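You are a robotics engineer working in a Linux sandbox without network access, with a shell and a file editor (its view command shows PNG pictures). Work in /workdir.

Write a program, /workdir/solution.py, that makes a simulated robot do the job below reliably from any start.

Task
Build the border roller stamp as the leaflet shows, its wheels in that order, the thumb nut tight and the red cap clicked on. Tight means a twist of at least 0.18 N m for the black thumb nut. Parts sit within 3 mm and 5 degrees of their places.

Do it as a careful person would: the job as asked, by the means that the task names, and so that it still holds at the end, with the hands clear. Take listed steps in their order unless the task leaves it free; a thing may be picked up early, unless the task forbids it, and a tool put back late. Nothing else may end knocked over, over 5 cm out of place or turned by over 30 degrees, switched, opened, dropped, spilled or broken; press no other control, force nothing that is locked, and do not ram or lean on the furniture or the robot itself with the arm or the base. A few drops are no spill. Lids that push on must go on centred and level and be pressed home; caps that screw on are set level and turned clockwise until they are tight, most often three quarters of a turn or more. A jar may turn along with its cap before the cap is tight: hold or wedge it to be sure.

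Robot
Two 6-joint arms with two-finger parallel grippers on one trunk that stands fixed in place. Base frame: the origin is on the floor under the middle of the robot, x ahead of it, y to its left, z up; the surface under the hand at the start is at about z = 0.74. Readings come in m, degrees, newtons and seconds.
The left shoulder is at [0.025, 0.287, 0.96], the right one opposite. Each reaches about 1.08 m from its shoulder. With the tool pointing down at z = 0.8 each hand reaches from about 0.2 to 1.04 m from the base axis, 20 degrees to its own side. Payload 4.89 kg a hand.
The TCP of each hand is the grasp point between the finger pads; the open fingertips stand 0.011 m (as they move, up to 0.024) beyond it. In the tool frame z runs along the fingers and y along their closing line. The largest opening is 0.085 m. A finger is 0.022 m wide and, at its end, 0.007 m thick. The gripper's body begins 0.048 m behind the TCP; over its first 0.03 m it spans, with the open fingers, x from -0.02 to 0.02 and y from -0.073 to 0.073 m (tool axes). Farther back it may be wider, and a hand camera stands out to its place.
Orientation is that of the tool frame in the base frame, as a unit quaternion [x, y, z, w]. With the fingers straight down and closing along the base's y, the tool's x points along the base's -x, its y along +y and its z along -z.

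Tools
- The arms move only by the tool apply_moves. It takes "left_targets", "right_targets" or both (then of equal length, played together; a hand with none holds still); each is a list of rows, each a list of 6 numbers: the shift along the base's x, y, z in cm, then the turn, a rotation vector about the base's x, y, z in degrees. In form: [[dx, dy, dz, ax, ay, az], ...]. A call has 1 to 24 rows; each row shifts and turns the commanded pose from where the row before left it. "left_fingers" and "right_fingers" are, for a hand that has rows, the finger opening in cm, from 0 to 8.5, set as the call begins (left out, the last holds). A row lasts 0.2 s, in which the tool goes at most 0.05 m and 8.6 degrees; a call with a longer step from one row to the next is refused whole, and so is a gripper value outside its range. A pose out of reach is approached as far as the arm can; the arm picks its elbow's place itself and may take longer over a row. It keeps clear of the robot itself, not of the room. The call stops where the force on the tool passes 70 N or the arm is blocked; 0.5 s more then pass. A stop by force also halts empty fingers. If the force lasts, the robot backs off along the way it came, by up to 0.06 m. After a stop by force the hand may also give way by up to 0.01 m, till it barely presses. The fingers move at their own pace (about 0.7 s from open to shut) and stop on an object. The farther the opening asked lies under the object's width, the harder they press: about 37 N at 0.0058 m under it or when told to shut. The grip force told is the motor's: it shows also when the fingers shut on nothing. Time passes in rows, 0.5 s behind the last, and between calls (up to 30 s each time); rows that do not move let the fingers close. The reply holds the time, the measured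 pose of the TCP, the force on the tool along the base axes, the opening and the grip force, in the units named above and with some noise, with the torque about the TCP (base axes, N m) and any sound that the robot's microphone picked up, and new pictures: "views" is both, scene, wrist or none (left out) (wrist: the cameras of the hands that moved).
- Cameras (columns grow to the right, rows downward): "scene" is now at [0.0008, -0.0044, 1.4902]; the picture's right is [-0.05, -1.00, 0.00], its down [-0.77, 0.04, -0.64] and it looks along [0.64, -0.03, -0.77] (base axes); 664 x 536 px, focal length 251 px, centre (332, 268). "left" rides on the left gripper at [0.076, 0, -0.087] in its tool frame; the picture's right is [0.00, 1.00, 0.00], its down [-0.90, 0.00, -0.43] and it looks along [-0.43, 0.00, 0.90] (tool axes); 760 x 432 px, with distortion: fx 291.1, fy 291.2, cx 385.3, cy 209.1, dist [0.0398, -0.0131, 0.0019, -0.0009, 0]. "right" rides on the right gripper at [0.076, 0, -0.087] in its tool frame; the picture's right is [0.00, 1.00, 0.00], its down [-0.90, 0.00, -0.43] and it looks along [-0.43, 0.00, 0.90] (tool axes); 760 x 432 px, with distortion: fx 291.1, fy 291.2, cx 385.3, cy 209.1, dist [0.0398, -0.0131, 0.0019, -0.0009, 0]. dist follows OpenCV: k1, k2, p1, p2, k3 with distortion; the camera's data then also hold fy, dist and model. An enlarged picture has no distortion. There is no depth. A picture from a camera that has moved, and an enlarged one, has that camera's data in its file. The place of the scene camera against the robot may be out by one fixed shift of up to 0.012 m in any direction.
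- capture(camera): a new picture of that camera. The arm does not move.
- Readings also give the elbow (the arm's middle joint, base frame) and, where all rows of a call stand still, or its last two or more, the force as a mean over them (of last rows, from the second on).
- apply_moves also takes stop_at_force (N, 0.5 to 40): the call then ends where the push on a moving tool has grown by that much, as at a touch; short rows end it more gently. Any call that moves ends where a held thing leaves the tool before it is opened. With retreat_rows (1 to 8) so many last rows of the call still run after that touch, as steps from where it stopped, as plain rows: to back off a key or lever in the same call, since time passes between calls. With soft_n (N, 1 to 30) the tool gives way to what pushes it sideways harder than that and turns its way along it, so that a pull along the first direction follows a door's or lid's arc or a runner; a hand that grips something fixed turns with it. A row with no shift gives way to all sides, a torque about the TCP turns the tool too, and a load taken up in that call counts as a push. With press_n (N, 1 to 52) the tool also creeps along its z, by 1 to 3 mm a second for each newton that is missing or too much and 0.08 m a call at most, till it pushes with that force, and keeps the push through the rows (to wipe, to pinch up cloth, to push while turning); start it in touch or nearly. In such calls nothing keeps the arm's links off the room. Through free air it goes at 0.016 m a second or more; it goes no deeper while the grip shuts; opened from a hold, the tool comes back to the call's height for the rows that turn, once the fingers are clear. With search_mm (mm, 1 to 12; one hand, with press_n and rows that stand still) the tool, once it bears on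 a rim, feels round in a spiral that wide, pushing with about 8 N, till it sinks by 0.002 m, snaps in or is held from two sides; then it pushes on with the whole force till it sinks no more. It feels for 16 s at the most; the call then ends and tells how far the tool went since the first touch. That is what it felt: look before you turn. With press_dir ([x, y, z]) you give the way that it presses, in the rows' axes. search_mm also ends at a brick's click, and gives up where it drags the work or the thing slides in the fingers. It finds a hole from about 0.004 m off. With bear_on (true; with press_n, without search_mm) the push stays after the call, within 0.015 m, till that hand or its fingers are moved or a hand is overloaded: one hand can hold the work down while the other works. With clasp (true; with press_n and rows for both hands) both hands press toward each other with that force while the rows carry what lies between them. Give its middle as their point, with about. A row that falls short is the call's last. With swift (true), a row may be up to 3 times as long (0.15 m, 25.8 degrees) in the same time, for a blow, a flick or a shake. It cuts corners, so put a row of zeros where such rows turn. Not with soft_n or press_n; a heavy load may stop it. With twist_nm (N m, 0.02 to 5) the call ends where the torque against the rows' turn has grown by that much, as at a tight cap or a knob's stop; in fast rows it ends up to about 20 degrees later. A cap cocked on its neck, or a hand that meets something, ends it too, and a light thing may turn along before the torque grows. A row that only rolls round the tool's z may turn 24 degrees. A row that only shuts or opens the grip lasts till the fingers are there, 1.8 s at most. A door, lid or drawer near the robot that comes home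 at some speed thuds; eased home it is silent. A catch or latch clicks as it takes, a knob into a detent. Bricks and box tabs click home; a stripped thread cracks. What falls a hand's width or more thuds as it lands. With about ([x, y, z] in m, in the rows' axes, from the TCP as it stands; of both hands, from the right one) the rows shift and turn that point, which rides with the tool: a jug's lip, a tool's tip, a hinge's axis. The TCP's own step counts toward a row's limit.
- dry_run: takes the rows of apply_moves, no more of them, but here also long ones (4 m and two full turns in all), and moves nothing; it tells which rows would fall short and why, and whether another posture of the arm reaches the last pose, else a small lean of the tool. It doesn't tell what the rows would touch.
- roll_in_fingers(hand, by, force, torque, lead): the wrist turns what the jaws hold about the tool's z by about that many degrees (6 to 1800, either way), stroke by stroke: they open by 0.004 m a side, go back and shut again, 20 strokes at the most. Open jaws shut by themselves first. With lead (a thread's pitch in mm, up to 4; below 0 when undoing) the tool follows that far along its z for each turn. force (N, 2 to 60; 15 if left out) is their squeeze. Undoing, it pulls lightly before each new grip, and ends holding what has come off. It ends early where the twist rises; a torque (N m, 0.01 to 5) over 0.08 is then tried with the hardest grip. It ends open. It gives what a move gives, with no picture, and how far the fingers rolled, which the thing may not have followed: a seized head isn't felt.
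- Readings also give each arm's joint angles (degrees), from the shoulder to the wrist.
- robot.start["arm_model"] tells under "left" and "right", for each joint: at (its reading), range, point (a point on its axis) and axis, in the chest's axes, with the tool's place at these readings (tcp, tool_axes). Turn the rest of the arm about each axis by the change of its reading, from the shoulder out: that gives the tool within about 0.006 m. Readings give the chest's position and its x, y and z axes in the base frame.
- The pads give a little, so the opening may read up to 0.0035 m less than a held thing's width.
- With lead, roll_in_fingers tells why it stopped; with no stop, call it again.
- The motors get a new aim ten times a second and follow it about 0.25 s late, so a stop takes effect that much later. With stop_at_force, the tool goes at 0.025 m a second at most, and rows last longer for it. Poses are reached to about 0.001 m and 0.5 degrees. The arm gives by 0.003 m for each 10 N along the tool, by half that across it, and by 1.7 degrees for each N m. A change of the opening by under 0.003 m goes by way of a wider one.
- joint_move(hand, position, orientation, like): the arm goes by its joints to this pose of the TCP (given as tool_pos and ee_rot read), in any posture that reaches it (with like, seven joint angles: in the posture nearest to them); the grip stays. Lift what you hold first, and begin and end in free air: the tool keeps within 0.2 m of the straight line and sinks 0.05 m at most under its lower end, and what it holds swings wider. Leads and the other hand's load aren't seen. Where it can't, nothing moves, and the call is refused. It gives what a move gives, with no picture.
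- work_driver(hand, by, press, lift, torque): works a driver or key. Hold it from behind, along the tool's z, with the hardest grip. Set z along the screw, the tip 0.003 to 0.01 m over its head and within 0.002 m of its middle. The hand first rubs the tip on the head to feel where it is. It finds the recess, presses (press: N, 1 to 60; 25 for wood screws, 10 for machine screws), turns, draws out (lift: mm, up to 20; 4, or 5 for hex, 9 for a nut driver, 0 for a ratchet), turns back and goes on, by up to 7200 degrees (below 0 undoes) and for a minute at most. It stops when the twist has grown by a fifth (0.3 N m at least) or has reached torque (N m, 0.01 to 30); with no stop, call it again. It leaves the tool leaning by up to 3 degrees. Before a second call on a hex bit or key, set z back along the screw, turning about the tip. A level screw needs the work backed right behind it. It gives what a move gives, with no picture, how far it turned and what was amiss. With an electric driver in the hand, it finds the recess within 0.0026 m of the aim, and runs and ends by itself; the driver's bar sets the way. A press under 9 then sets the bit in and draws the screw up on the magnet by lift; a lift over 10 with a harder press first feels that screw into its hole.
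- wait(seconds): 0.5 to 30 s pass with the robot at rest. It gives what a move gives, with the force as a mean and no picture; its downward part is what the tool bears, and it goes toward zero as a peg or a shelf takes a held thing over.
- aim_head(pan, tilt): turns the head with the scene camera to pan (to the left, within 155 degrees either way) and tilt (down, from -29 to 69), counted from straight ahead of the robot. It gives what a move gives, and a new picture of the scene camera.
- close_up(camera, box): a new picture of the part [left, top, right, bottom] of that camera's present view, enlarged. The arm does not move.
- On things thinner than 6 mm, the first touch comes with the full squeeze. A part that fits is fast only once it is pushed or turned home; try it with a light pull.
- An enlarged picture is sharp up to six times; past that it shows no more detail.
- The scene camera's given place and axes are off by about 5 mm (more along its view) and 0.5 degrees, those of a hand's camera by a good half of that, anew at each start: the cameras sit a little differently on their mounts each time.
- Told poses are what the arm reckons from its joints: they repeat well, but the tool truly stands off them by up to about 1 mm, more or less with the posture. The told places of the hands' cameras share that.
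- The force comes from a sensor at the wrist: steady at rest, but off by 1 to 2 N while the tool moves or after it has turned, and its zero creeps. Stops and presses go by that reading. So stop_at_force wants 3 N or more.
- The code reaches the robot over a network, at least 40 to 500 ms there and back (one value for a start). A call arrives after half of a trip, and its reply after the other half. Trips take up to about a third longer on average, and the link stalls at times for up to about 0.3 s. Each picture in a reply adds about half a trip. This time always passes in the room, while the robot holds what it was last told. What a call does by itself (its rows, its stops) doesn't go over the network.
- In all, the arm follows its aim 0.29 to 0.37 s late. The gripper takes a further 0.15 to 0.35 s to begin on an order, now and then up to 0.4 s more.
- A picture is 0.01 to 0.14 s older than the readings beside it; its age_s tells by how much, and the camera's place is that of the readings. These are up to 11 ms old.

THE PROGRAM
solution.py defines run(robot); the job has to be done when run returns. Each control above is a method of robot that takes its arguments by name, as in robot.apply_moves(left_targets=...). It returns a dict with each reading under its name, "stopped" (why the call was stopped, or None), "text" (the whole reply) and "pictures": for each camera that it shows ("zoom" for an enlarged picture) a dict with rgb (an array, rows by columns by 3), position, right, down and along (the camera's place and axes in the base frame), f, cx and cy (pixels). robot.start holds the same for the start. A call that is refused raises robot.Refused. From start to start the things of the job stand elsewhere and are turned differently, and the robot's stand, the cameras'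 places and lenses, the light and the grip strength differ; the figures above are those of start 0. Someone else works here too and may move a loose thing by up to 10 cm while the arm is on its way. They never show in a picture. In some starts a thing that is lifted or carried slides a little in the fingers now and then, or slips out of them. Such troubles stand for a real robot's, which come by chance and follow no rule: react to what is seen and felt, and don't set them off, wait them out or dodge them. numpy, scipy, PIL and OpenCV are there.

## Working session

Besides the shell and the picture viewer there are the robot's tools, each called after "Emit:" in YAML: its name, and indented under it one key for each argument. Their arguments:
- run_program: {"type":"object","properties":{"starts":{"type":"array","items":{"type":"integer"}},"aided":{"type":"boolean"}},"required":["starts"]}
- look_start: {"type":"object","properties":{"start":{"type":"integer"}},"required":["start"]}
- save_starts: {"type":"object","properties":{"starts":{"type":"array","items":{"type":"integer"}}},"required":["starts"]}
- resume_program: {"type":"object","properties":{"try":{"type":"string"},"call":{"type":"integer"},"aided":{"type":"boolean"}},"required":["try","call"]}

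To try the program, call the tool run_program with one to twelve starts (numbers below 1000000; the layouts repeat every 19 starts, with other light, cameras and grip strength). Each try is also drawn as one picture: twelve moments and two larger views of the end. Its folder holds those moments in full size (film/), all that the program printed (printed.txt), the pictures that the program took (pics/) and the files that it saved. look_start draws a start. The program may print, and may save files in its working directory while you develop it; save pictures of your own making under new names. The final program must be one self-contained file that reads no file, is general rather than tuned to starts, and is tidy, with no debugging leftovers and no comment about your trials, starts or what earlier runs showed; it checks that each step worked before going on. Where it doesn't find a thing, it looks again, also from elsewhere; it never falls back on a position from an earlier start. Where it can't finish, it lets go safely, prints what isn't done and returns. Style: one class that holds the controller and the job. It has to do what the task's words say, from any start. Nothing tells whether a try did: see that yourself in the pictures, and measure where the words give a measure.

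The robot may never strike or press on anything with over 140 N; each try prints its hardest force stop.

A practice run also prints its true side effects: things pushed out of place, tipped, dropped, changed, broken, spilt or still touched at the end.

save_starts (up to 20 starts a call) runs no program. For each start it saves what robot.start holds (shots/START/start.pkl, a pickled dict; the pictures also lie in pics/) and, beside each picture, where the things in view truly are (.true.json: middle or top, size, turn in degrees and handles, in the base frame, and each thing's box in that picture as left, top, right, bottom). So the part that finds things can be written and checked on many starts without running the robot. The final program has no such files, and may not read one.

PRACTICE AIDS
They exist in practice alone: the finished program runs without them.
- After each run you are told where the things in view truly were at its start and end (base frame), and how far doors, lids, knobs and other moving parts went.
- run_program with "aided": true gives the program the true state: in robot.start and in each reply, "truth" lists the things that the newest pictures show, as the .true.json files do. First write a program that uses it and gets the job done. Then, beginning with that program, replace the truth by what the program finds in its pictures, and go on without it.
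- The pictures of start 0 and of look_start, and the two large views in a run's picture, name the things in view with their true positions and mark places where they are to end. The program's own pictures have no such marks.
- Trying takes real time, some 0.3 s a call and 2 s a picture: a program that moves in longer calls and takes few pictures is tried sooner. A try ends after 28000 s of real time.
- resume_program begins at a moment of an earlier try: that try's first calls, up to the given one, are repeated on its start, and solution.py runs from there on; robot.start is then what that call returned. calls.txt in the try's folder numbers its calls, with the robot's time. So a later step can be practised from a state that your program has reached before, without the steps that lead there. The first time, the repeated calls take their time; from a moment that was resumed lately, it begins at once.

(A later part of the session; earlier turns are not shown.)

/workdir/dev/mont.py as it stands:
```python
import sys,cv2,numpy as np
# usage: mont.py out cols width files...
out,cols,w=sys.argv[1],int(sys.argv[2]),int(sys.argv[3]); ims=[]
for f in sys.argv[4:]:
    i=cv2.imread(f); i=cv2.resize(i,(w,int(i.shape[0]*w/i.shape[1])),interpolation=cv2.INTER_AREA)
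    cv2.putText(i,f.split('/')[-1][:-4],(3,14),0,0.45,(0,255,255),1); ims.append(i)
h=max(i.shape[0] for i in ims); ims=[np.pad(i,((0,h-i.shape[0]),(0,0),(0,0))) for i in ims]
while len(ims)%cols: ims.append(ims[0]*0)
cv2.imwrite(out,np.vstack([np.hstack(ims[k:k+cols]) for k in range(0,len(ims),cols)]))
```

View /tmp/ends.png

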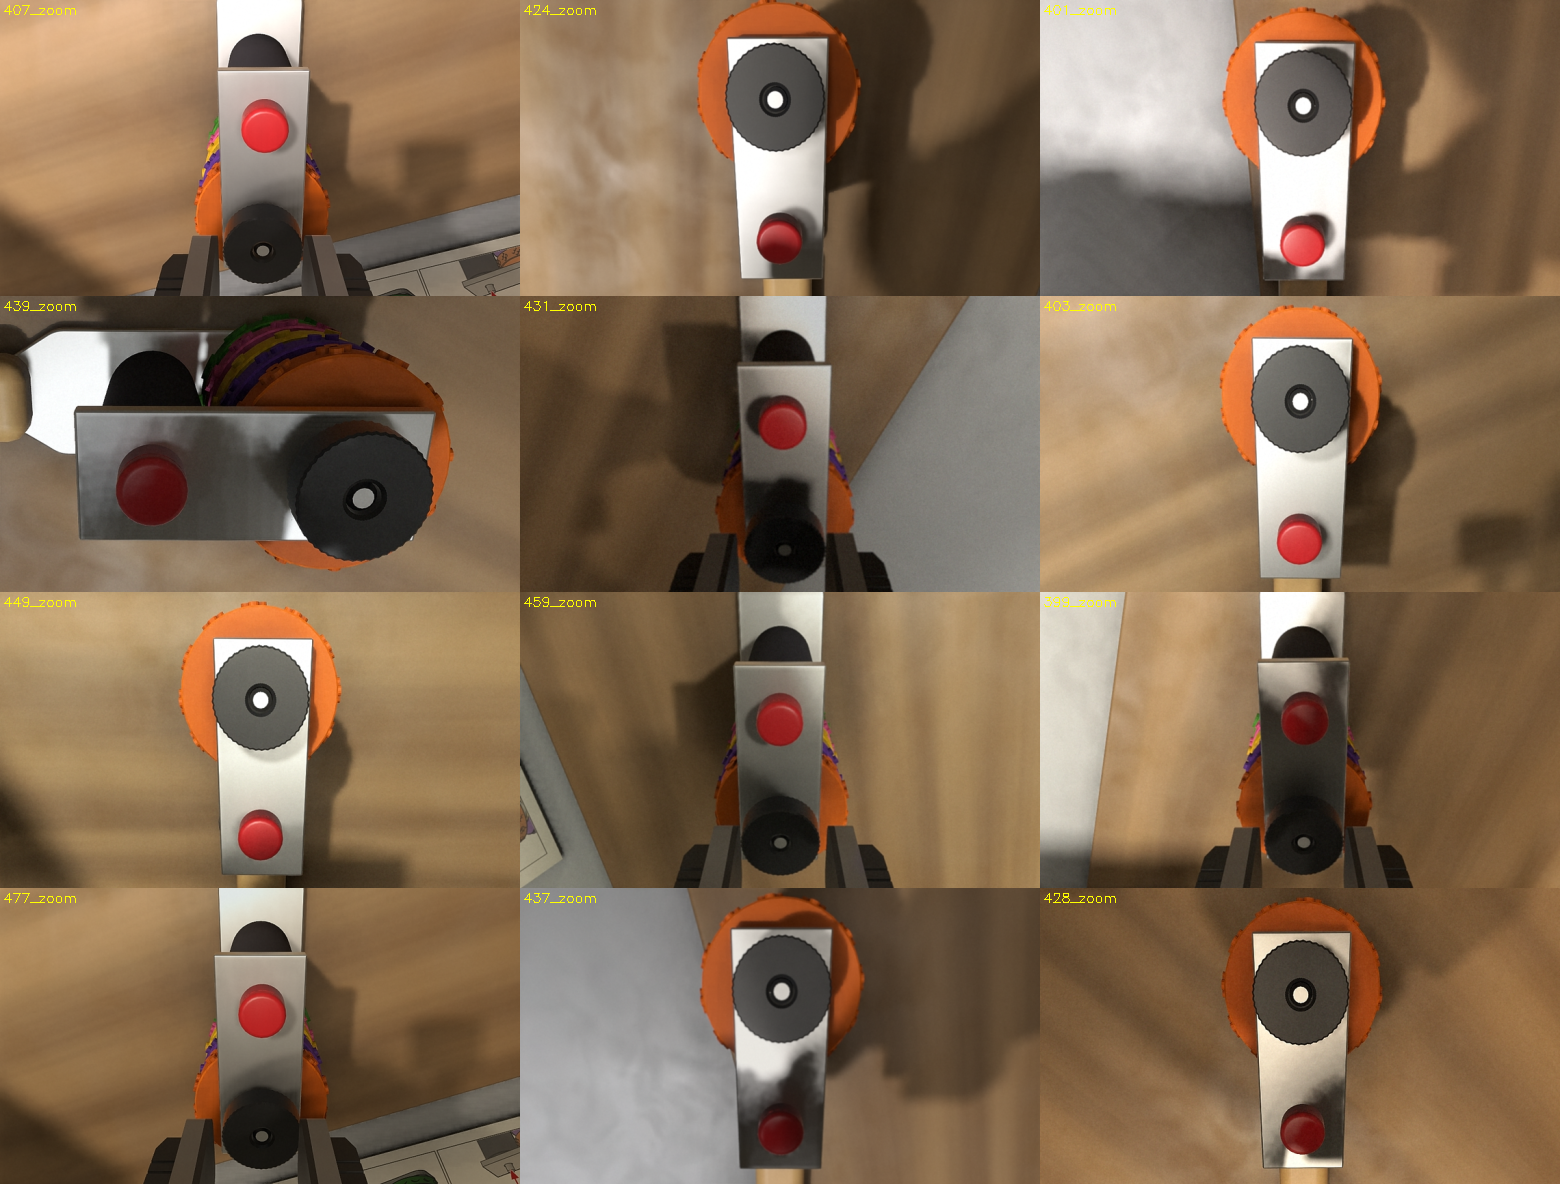

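View /tmp/leaf.png

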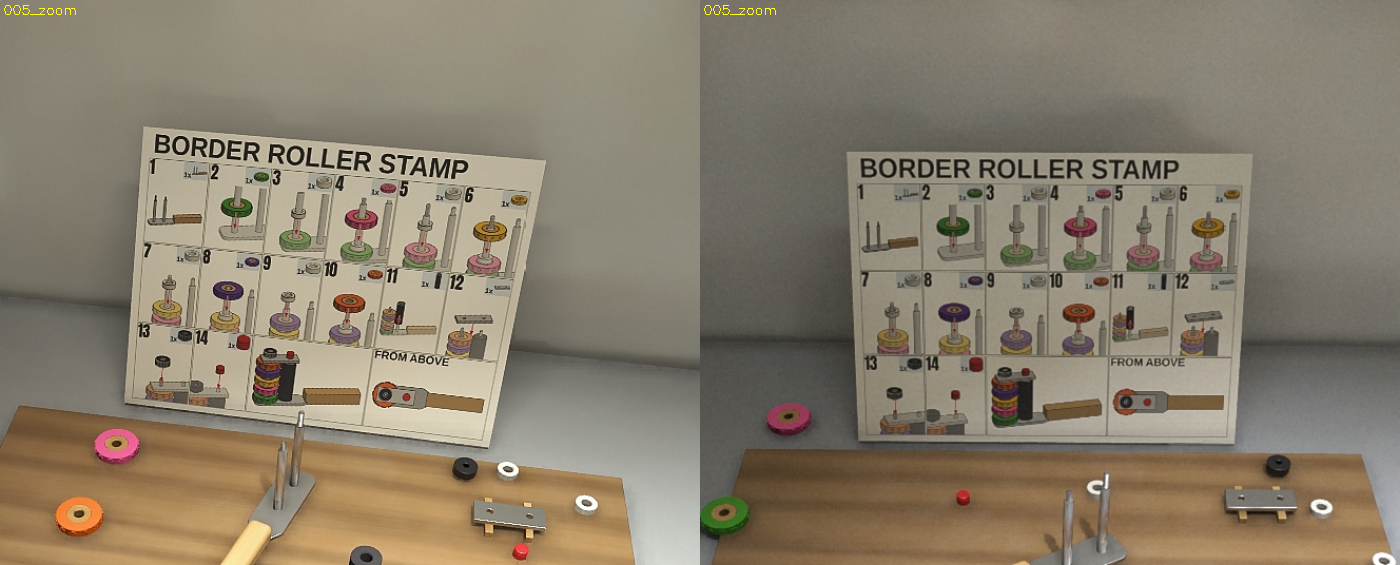

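Emit:
run_program:
  starts: [59262,148164,572740,831104,298916,454281,125489,638967]

```text
start 59262: the program ran to its end; ended at 1056 s after 425 calls; force stops 0; side effects: none; picture: runs/030_start59262/film.png
truly, at the start (base frame, m): roller stamp frame middle [0.755, 0.028, 0.802], turned -89.0 degrees; green stamp wheel middle [0.414, 0.078, 0.745], turned -28.0 degrees; white spacer ring middle [0.708, -0.316, 0.753], turned 58.0 degrees; pink stamp wheel middle [0.707, 0.307, 0.754], turned -8.0 degrees; white spacer ring middle [0.664, -0.024, 0.753], turned -168.0 degrees; yellow stamp wheel middle [0.61, 0.065, 0.754], turned -166.0 degrees; white spacer ring middle [0.538, -0.02, 0.744], turned -146.0 degrees; purple stamp wheel middle [0.709, 0.408, 0.745], turned -60.0 degrees; white spacer ring middle [0.454, -0.22, 0.744], turned -147.0 degrees; orange stamp wheel middle [0.755, -0.128, 0.754], turned 46.0 degrees; black ink roller middle [0.775, 0.261, 0.79], turned 32.0 degrees; steel bridge plate middle [0.78, -0.23, 0.759], turned -90.0 degrees; black thumb nut middle [0.883, -0.286, 0.753], turned -94.0 degrees; red axle cap middle [0.686, -0.363, 0.745], turned -162.0 degrees; roller project board middle [0.71, -0.015, 0.748], turned -90.0 degrees
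truly, at the end (base frame, m): roller stamp frame middle [0.749, 0.034, 0.802], turned -77.0 degrees; green stamp wheel middle [0.731, 0.113, 0.759], turned -29.0 degrees; pink stamp wheel middle [0.731, 0.113, 0.777], turned -85.0 degrees; yellow stamp wheel middle [0.731, 0.113, 0.794], turned -77.0 degrees; purple stamp wheel middle [0.731, 0.113, 0.812], turned -137.0 degrees; orange stamp wheel middle [0.731, 0.113, 0.83], turned 43.0 degrees; black ink roller middle [0.739, 0.074, 0.795], turned -45.0 degrees; steel bridge plate middle [0.735, 0.094, 0.84], turned -77.0 degrees; black thumb nut middle [0.731, 0.113, 0.849], turned -103.0 degrees; red axle cap middle [0.74, 0.074, 0.848], turned -151.0 degrees
Trying again: the spacer has moved.
Trying again: the nut must be gripped anew.
Trying again: the nut must be gripped anew.
Trying again: the nut must be gripped anew.
The stamp is built and the thumb nut is tight. The cap clicked on.

start 148164: the program ran to its end; ended at 895 s after 393 calls; force stops 0; side effects: none; picture: runs/030_start148164/film.png
truly, at the start (base frame, m): roller stamp frame middle [0.635, 0.137, 0.802], turned -175.0 degrees; green stamp wheel middle [0.53, 0.003, 0.745], turned -155.0 degrees; white spacer ring middle [0.522, -0.12, 0.744], turned -66.0 degrees; pink stamp wheel middle [0.626, -0.142, 0.754], turned -65.0 degrees; white spacer ring middle [0.733, -0.116, 0.753], turned 34.0 degrees; yellow stamp wheel middle [0.779, 0.331, 0.745], turned -20.0 degrees; white spacer ring middle [0.657, -0.071, 0.753], turned 6.0 degrees; purple stamp wheel middle [0.716, 0.058, 0.754], turned -101.0 degrees; white spacer ring middle [0.902, -0.078, 0.753], turned -156.0 degrees; orange stamp wheel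 middle [0.738, 0.232, 0.754], turned -180.0 degrees; black ink roller middle [0.775, -0.045, 0.79], turned -157.0 degrees; steel bridge plate middle [0.83, -0.28, 0.759], turned -90.0 degrees; black thumb nut middle [0.773, -0.27, 0.756], turned -142.0 degrees; red axle cap middle [0.753, -0.006, 0.754], turned -173.0 degrees; roller project board middle [0.76, -0.065, 0.748], turned -90.0 degrees
truly, at the end (base frame, m): roller stamp frame middle [0.633, 0.123, 0.802], turned 86.0 degrees; green stamp wheel middle [0.626, 0.042, 0.759], turned -154.0 degrees; pink stamp wheel middle [0.627, 0.042, 0.777], turned 18.0 degrees; yellow stamp wheel middle [0.627, 0.042, 0.794], turned 61.0 degrees; purple stamp wheel middle [0.626, 0.042, 0.812], turned -16.0 degrees; orange stamp wheel middle [0.627, 0.042, 0.83], turned -94.0 degrees; black ink roller middle [0.63, 0.082, 0.795], turned -161.0 degrees; steel bridge plate middle [0.628, 0.062, 0.84], turned -94.0 degrees; black thumb nut middle [0.626, 0.042, 0.849], turned -158.0 degrees; red axle cap middle [0.629, 0.082, 0.848], turned -175.0 degrees
Trying again: the spacer must be gripped anew.
The stamp is built and the thumb nut is tight. The cap clicked on.

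start 572740: the program ran to its end; ended at 898 s after 417 calls; force stops 0; side effects: none; picture: runs/030_start572740/film.png
truly, at the start (base frame, m): roller stamp frame middle [0.64, -0.087, 0.802], turned -90.0 degrees; green stamp wheel middle [0.709, -0.049, 0.754], turned -69.0 degrees; white spacer ring middle [0.529, -0.106, 0.753], turned 156.0 degrees; pink stamp wheel middle [0.531, 0.139, 0.754], turned -66.0 degrees; white spacer ring middle [0.744, -0.112, 0.753], turned 93.0 degrees; yellow stamp wheel middle [0.679, 0.12, 0.754], turned -165.0 degrees; white spacer ring middle [0.636, 0.047, 0.753], turned -20.0 degrees; purple stamp wheel middle [0.536, -0.013, 0.754], turned -54.0 degrees; white spacer ring middle [0.771, -0.207, 0.753], turned 20.0 degrees; orange stamp wheel middle [0.608, 0.335, 0.745], turned 162.0 degrees; black ink roller middle [0.815, 0.317, 0.781], turned 102.0 degrees; steel bridge plate middle [0.73, -0.28, 0.759], turned -90.0 degrees; black thumb nut middle [0.785, -0.325, 0.756], turned -86.0 degrees; roller project board middle [0.66, -0.065, 0.748], turned -90.0 degrees; roller stamp leaflet middle [0.935, -0.065, 0.873], turned -90.0 degrees
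truly, at the end (base frame, m): roller stamp frame middle [0.638, -0.088, 0.802], turned -89.0 degrees; green stamp wheel middle [0.637, -0.006, 0.759], turned -97.0 degrees; pink stamp wheel middle [0.637, -0.007, 0.777], turned -62.0 degrees; yellow stamp wheel middle [0.637, -0.007, 0.794], turned -74.0 degrees; purple stamp wheel middle [0.637, -0.007, 0.812], turned -55.0 degrees; orange stamp wheel middle [0.637, -0.007, 0.83], turned 71.0 degrees; black ink roller middle [0.638, -0.047, 0.795], turned 101.0 degrees; steel bridge plate middle [0.637, -0.027, 0.84], turned -89.0 degrees; black thumb nut middle [0.637, -0.007, 0.849], turned -118.0 degrees; red axle cap middle [0.637, -0.047, 0.848], turned -48.0 degrees
Trying again: the pink wheel slipped out of the fingers.
Trying again: the spacer slipped out of the fingers.
Trying again: the spacer has moved.
The stamp is built and the thumb nut is tight. The cap clicked on.

start 831104: the program ran to its end; ended at 1219 s after 440 calls; force stops 0; side effects: none; picture: runs/030_start831104/film.png
truly, at the start (base frame, m): roller stamp frame middle [0.664, -0.037, 0.802], turned 46.0 degrees; green stamp wheel middle [0.747, 0.291, 0.754], turned -117.0 degrees; white spacer ring middle [0.527, -0.167, 0.744], turned 108.0 degrees; pink stamp wheel middle [0.895, 0.0, 0.754], turned 72.0 degrees; white spacer ring middle [0.769, -0.306, 0.753], turned -103.0 degrees; yellow stamp wheel middle [0.769, 0.212, 0.754], turned -76.0 degrees; white spacer ring middle [0.91, -0.243, 0.753], turned 41.0 degrees; purple stamp wheel middle [0.937, 0.269, 0.75], turned -92.0 degrees; white spacer ring middle [0.625, -0.167, 0.753], turned -120.0 degrees; orange stamp wheel middle [0.596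, 0.142, 0.753], turned -90.0 degrees; black ink roller middle [0.822, 0.105, 0.79], turned 18.0 degrees; steel bridge plate middle [0.83, -0.23, 0.759], turned -90.0 degrees; black thumb nut middle [0.845, -0.311, 0.756], turned 112.0 degrees; red axle cap middle [0.893, -0.072, 0.754], turned -13.0 degrees; roller project board middle [0.76, -0.015, 0.748], turned -90.0 degrees
truly, at the end (base frame, m): roller stamp frame middle [0.675, -0.023, 0.802], turned 56.0 degrees; green stamp wheel middle [0.63, -0.09, 0.759], turned -59.0 degrees; pink stamp wheel middle [0.63, -0.091, 0.777], turned 65.0 degrees; yellow stamp wheel middle [0.63, -0.091, 0.794], turned -21.0 degrees; purple stamp wheel middle [0.63, -0.091, 0.812], turned -38.0 degrees; orange stamp wheel middle [0.63, -0.091, 0.83], turned -171.0 degrees; black ink roller middle [0.651, -0.057, 0.795], turned 15.0 degrees; steel bridge plate middle [0.641, -0.074, 0.84], turned -123.0 degrees; black thumb nut middle [0.63, -0.091, 0.849], turned 61.0 degrees; red axle cap middle [0.652, -0.057, 0.848], turned -76.0 degrees
Trying again: the frame slipped out of the fingers.
Trying again: the spacer slipped out of the fingers.
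Trying again: the red cap must be gripped anew.
The stamp is built and the thumb nut is tight. The cap clicked on.

start 298916: the program ran to its end; ended at 881 s after 393 calls; force stops 0; side effects: none; picture: runs/030_start298916/film.png
truly, at the start (base frame, m): roller stamp frame middle [0.628, 0.039, 0.802], turned 94.0 degrees; green stamp wheel middle [0.803, 0.105, 0.754], turned 33.0 degrees; white spacer ring middle [0.568, -0.295, 0.753], turned 177.0 degrees; pink stamp wheel middle [0.649, -0.147, 0.754], turned 96.0 degrees; white spacer ring middle [0.541, 0.024, 0.749], turned -179.0 degrees; yellow stamp wheel middle [0.47, 0.235, 0.745], turned -144.0 degrees; white spacer ring middle [0.497, -0.228, 0.744], turned 116.0 degrees; purple stamp wheel middle [0.601, 0.309, 0.754], turned -73.0 degrees; white spacer ring middle [0.5, -0.003, 0.744], turned 86.0 degrees; orange stamp wheel middle [0.807, 0.009, 0.754], turned 69.0 degrees; black ink roller middle [0.742, -0.058, 0.79], turned 70.0 degrees; steel bridge plate middle [0.78, -0.23, 0.759], turned -90.0 degrees; black thumb nut middle [0.983, 0.236, 0.747], turned -31.0 degrees; red axle cap middle [0.735, 0.078, 0.754], turned 7.0 degrees; roller project board middle [0.71, -0.015, 0.748], turned -90.0 degrees
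truly, at the end (base frame, m): roller stamp frame middle [0.636, 0.041, 0.802], turned 92.0 degrees; green stamp wheel middle [0.639, -0.04, 0.759], turned -54.0 degrees; pink stamp wheel middle [0.639, -0.041, 0.777], turned 115.0 degrees; yellow stamp wheel middle [0.639, -0.04, 0.794], turned 128.0 degrees; purple stamp wheel middle [0.639, -0.041, 0.812], turned -57.0 degrees; orange stamp wheel middle [0.639, -0.041, 0.83], turned 70.0 degrees; black ink roller middle [0.638, -0.001, 0.795], turned 68.0 degrees; steel bridge plate middle [0.638, -0.021, 0.84], turned -89.0 degrees; black thumb nut middle [0.639, -0.041, 0.849], turned -168.0 degrees; red axle cap middle [0.637, -0.001, 0.848], turned 9.0 degrees
Trying again: the purple wheel slipped out of the fingers.
Trying again: the nut must be gripped anew.
The stamp is built and the thumb nut is tight. The cap clicked on.

start 454281: the program ran to its end; ended at 916 s after 412 calls; force stops 0; side effects: none; picture: runs/030_start454281/film.png
truly, at the start (base frame, m): roller stamp frame middle [0.624, 0.111, 0.802], turned 87.0 degrees; green stamp wheel middle [0.709, -0.046, 0.754], turned 163.0 degrees; white spacer ring middle [0.561, 0.071, 0.753], turned -19.0 degrees; pink stamp wheel middle [0.562, -0.138, 0.754], turned -133.0 degrees; white spacer ring middle [0.636, -0.183, 0.753], turned -29.0 degrees; yellow stamp wheel middle [0.48, 0.171, 0.745], turned 164.0 degrees; white spacer ring middle [0.539, -0.201, 0.744], turned 14.0 degrees; purple stamp wheel middle [0.655, 0.34, 0.751], turned -42.0 degrees; white spacer ring middle [0.847, 0.023, 0.753], turned 48.0 degrees; orange stamp wheel middle [0.764, 0.044, 0.754], turned 177.0 degrees; black ink roller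 middle [0.82, 0.214, 0.79], turned -151.0 degrees; steel bridge plate middle [0.78, -0.23, 0.759], turned -90.0 degrees; black thumb nut middle [0.679, 0.188, 0.756], turned 28.0 degrees; red axle cap middle [0.698, -0.285, 0.754], turned 97.0 degrees; roller project board middle [0.71, -0.015, 0.748], turned -90.0 degrees; roller stamp leaflet middle [0.988, -0.011, 0.873], turned -89.0 degrees
truly, at the end (base frame, m): roller stamp frame middle [0.63, 0.107, 0.802], turned 84.0 degrees; green stamp wheel middle [0.623, 0.026, 0.759], turned -113.0 degrees; pink stamp wheel middle [0.622, 0.026, 0.777], turned -135.0 degrees; yellow stamp wheel middle [0.622, 0.026, 0.794], turned -158.0 degrees; purple stamp wheel middle [0.623, 0.026, 0.812], turned -51.0 degrees; orange stamp wheel middle [0.623, 0.026, 0.83], turned 172.0 degrees; black ink roller middle [0.627, 0.066, 0.795], turned -67.0 degrees; steel bridge plate middle [0.625, 0.046, 0.84], turned -96.0 degrees; black thumb nut middle [0.622, 0.026, 0.849], turned 69.0 degrees; red axle cap middle [0.626, 0.066, 0.848], turned 93.0 degrees
Trying again: the yellow wheel has moved.
The stamp is built and the thumb nut is tight. The cap clicked on.

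start 125489: the program ran to its end; ended at 815 s after 371 calls; force stops 0; side effects: none; picture: runs/030_start125489/film.png
truly, at the start (base frame, m): roller stamp frame middle [0.631, 0.028, 0.802], turned -91.0 degrees; green stamp wheel middle [0.514, 0.115, 0.754], turned -134.0 degrees; white spacer ring middle [0.512, -0.072, 0.753], turned 73.0 degrees; pink stamp wheel middle [0.379, 0.05, 0.745], turned 16.0 degrees; white spacer ring middle [0.628, -0.215, 0.753], turned -109.0 degrees; yellow stamp wheel middle [0.541, 0.266, 0.754], turned -43.0 degrees; white spacer ring middle [0.745, -0.127, 0.753], turned 101.0 degrees; purple stamp wheel middle [0.7, 0.157, 0.754], turned -167.0 degrees; white spacer ring middle [0.494, 0.013, 0.753], turned -38.0 degrees; orange stamp wheel middle [0.452, 0.268, 0.754], turned 132.0 degrees; black ink roller middle [0.732, 0.438, 0.781], turned -165.0 degrees; steel bridge plate middle [0.68, -0.18, 0.759], turned -90.0 degrees; black thumb nut middle [0.572, -0.312, 0.752], turned -137.0 degrees; red axle cap middle [0.587, 0.208, 0.754], turned -172.0 degrees; roller project board middle [0.61, 0.035, 0.748], turned -90.0 degrees; roller stamp leaflet middle [0.892, 0.023, 0.873], turned -89.0 degrees
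truly, at the end (base frame, m): roller stamp frame middle [0.632, 0.029, 0.802], turned -92.0 degrees; green stamp wheel middle [0.636, 0.11, 0.759], turned -46.0 degrees; pink stamp wheel middle [0.635, 0.11, 0.777], turned 11.0 degrees; yellow stamp wheel middle [0.636, 0.11, 0.794], turned -50.0 degrees; purple stamp wheel middle [0.635, 0.11, 0.812], turned -160.0 degrees; orange stamp wheel middle [0.636, 0.11, 0.83], turned -140.0 degrees; black ink roller middle [0.634, 0.07, 0.795], turned -167.0 degrees; steel bridge plate middle [0.635, 0.09, 0.84], turned -93.0 degrees; black thumb nut middle [0.636, 0.11, 0.849], turned 140.0 degrees; red axle cap middle [0.634, 0.07, 0.848], turned -174.0 degrees
Trying again: the nut must be gripped anew.
The stamp is built and the thumb nut is tight. The cap clicked on.

start 638967: the program ran to its end; ended at 838 s after 396 calls; force stops 0; side effects: none; picture: runs/030_start638967/film.png
truly, at the start (base frame, m): roller stamp frame middle [0.615, -0.135, 0.802], turned -97.0 degrees; green stamp wheel middle [0.62, 0.35, 0.745], turned 105.0 degrees; white spacer ring middle [0.611, 0.125, 0.753], turned -97.0 degrees; pink stamp wheel middle [0.527, 0.042, 0.754], turned 106.0 degrees; white spacer ring middle [0.7, -0.07, 0.753], turned 84.0 degrees; yellow stamp wheel middle [0.497, 0.143, 0.753], turned 155.0 degrees; white spacer ring middle [0.514, -0.042, 0.753], turned 108.0 degrees; purple stamp wheel middle [0.72, 0.045, 0.754], turned 86.0 degrees; white spacer ring middle [0.509, -0.122, 0.753], turned 22.0 degrees; orange stamp wheel middle [0.748, 0.179, 0.754], turned -56.0 degrees; black ink roller middle [0.793, -0.064, 0.79], turned 69.0 degrees; steel bridge plate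 middle [0.73, -0.23, 0.759], turned -90.0 degrees; black thumb nut middle [0.658, 0.113, 0.756], turned -26.0 degrees; red axle cap middle [0.585, 0.043, 0.754], turned -17.0 degrees; roller project board middle [0.66, -0.015, 0.748], turned -90.0 degrees
truly, at the end (base frame, m): roller stamp frame middle [0.615, -0.136, 0.802], turned -95.0 degrees; green stamp wheel middle [0.623, -0.055, 0.759], turned 101.0 degrees; pink stamp wheel middle [0.623, -0.055, 0.777], turned 100.0 degrees; yellow stamp wheel middle [0.622, -0.055, 0.794], turned -121.0 degrees; purple stamp wheel middle [0.622, -0.055, 0.812], turned 78.0 degrees; orange stamp wheel middle [0.622, -0.055, 0.83], turned -62.0 degrees; black ink roller middle [0.619, -0.095, 0.795], turned 64.0 degrees; steel bridge plate middle [0.62, -0.075, 0.84], turned -96.0 degrees; black thumb nut middle [0.623, -0.055, 0.849], turned -75.0 degrees; red axle cap middle [0.619, -0.095, 0.848], turned -97.0 degrees
Trying again: the frame is not where it was seen.
The stamp is built and the thumb nut is tight. The cap clicked on.
```

```bash
cd /workdir; python3 dev/mont.py /tmp/ends.png 4 400 $(for d in runs/030_start*; do ls $d/pics/*zoom.png | tail -1; done); cmp solution.py runs/030_start638967/solution.py && cmp solution.py /tmp/sol029.py && echo same; cat runs/029_*/printed.txt runs/030_*/printed.txt | grep -v "^truly" | sed 's/\(pink\|yellow\|purple\|green\|orange\) wheel/wheel/' | sort | uniq -c; grep -l slipped runs/029_*/printed.txt runs/030_*/printed.txt
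```

```text
same
     20 The stamp is built and the thumb nut is tight. The cap clicked on.
      1 Trying again: the fingers missed the spacer.
      1 Trying again: the frame is not where it was seen.
      1 Trying again: the frame slipped out of the fingers.
      5 Trying again: the nut must be gripped anew.
      1 Trying again: the nut slipped out of the fingers.
      2 Trying again: the red cap must be gripped anew.
      3 Trying again: the spacer has moved.
      1 Trying again: the spacer is not where it was seen.
      2 Trying again: the spacer must be gripped anew.
      4 Trying again: the spacer slipped out of the fingers.
      3 Trying again: the wheel has moved.
      3 Trying again: the wheel slipped out of the fingers.
runs/029_start701517/printed.txt
runs/029_start764287/printed.txt
runs/030_start298916/printed.txt
runs/030_start572740/printed.txt
runs/030_start831104/printed.txt
```

View /tmp/ends.png

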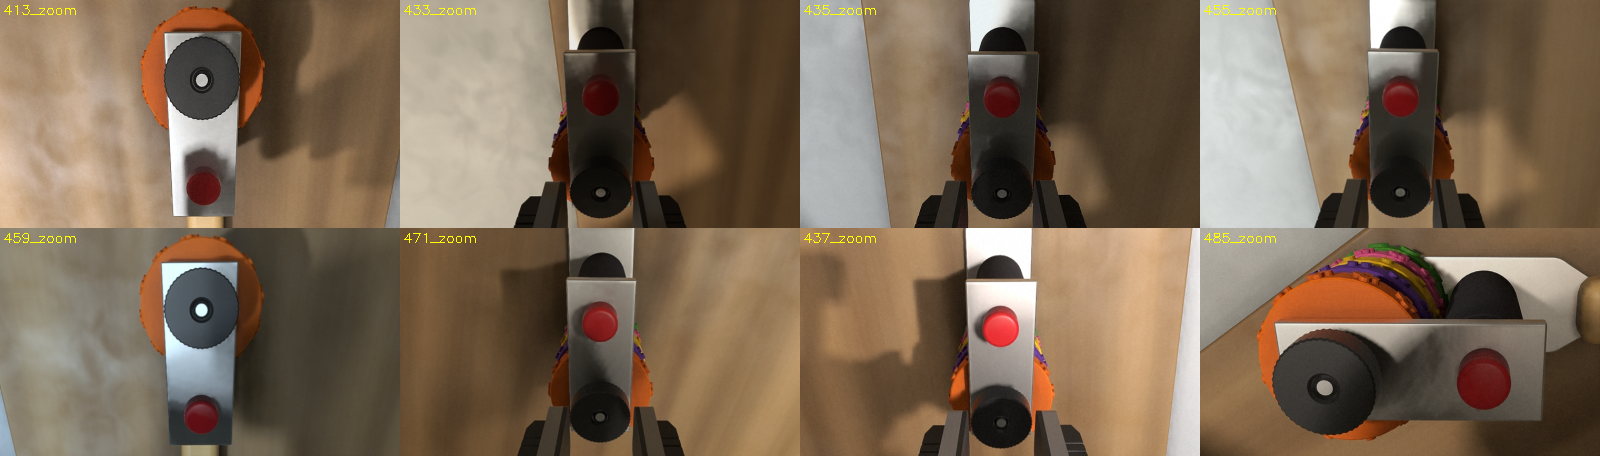

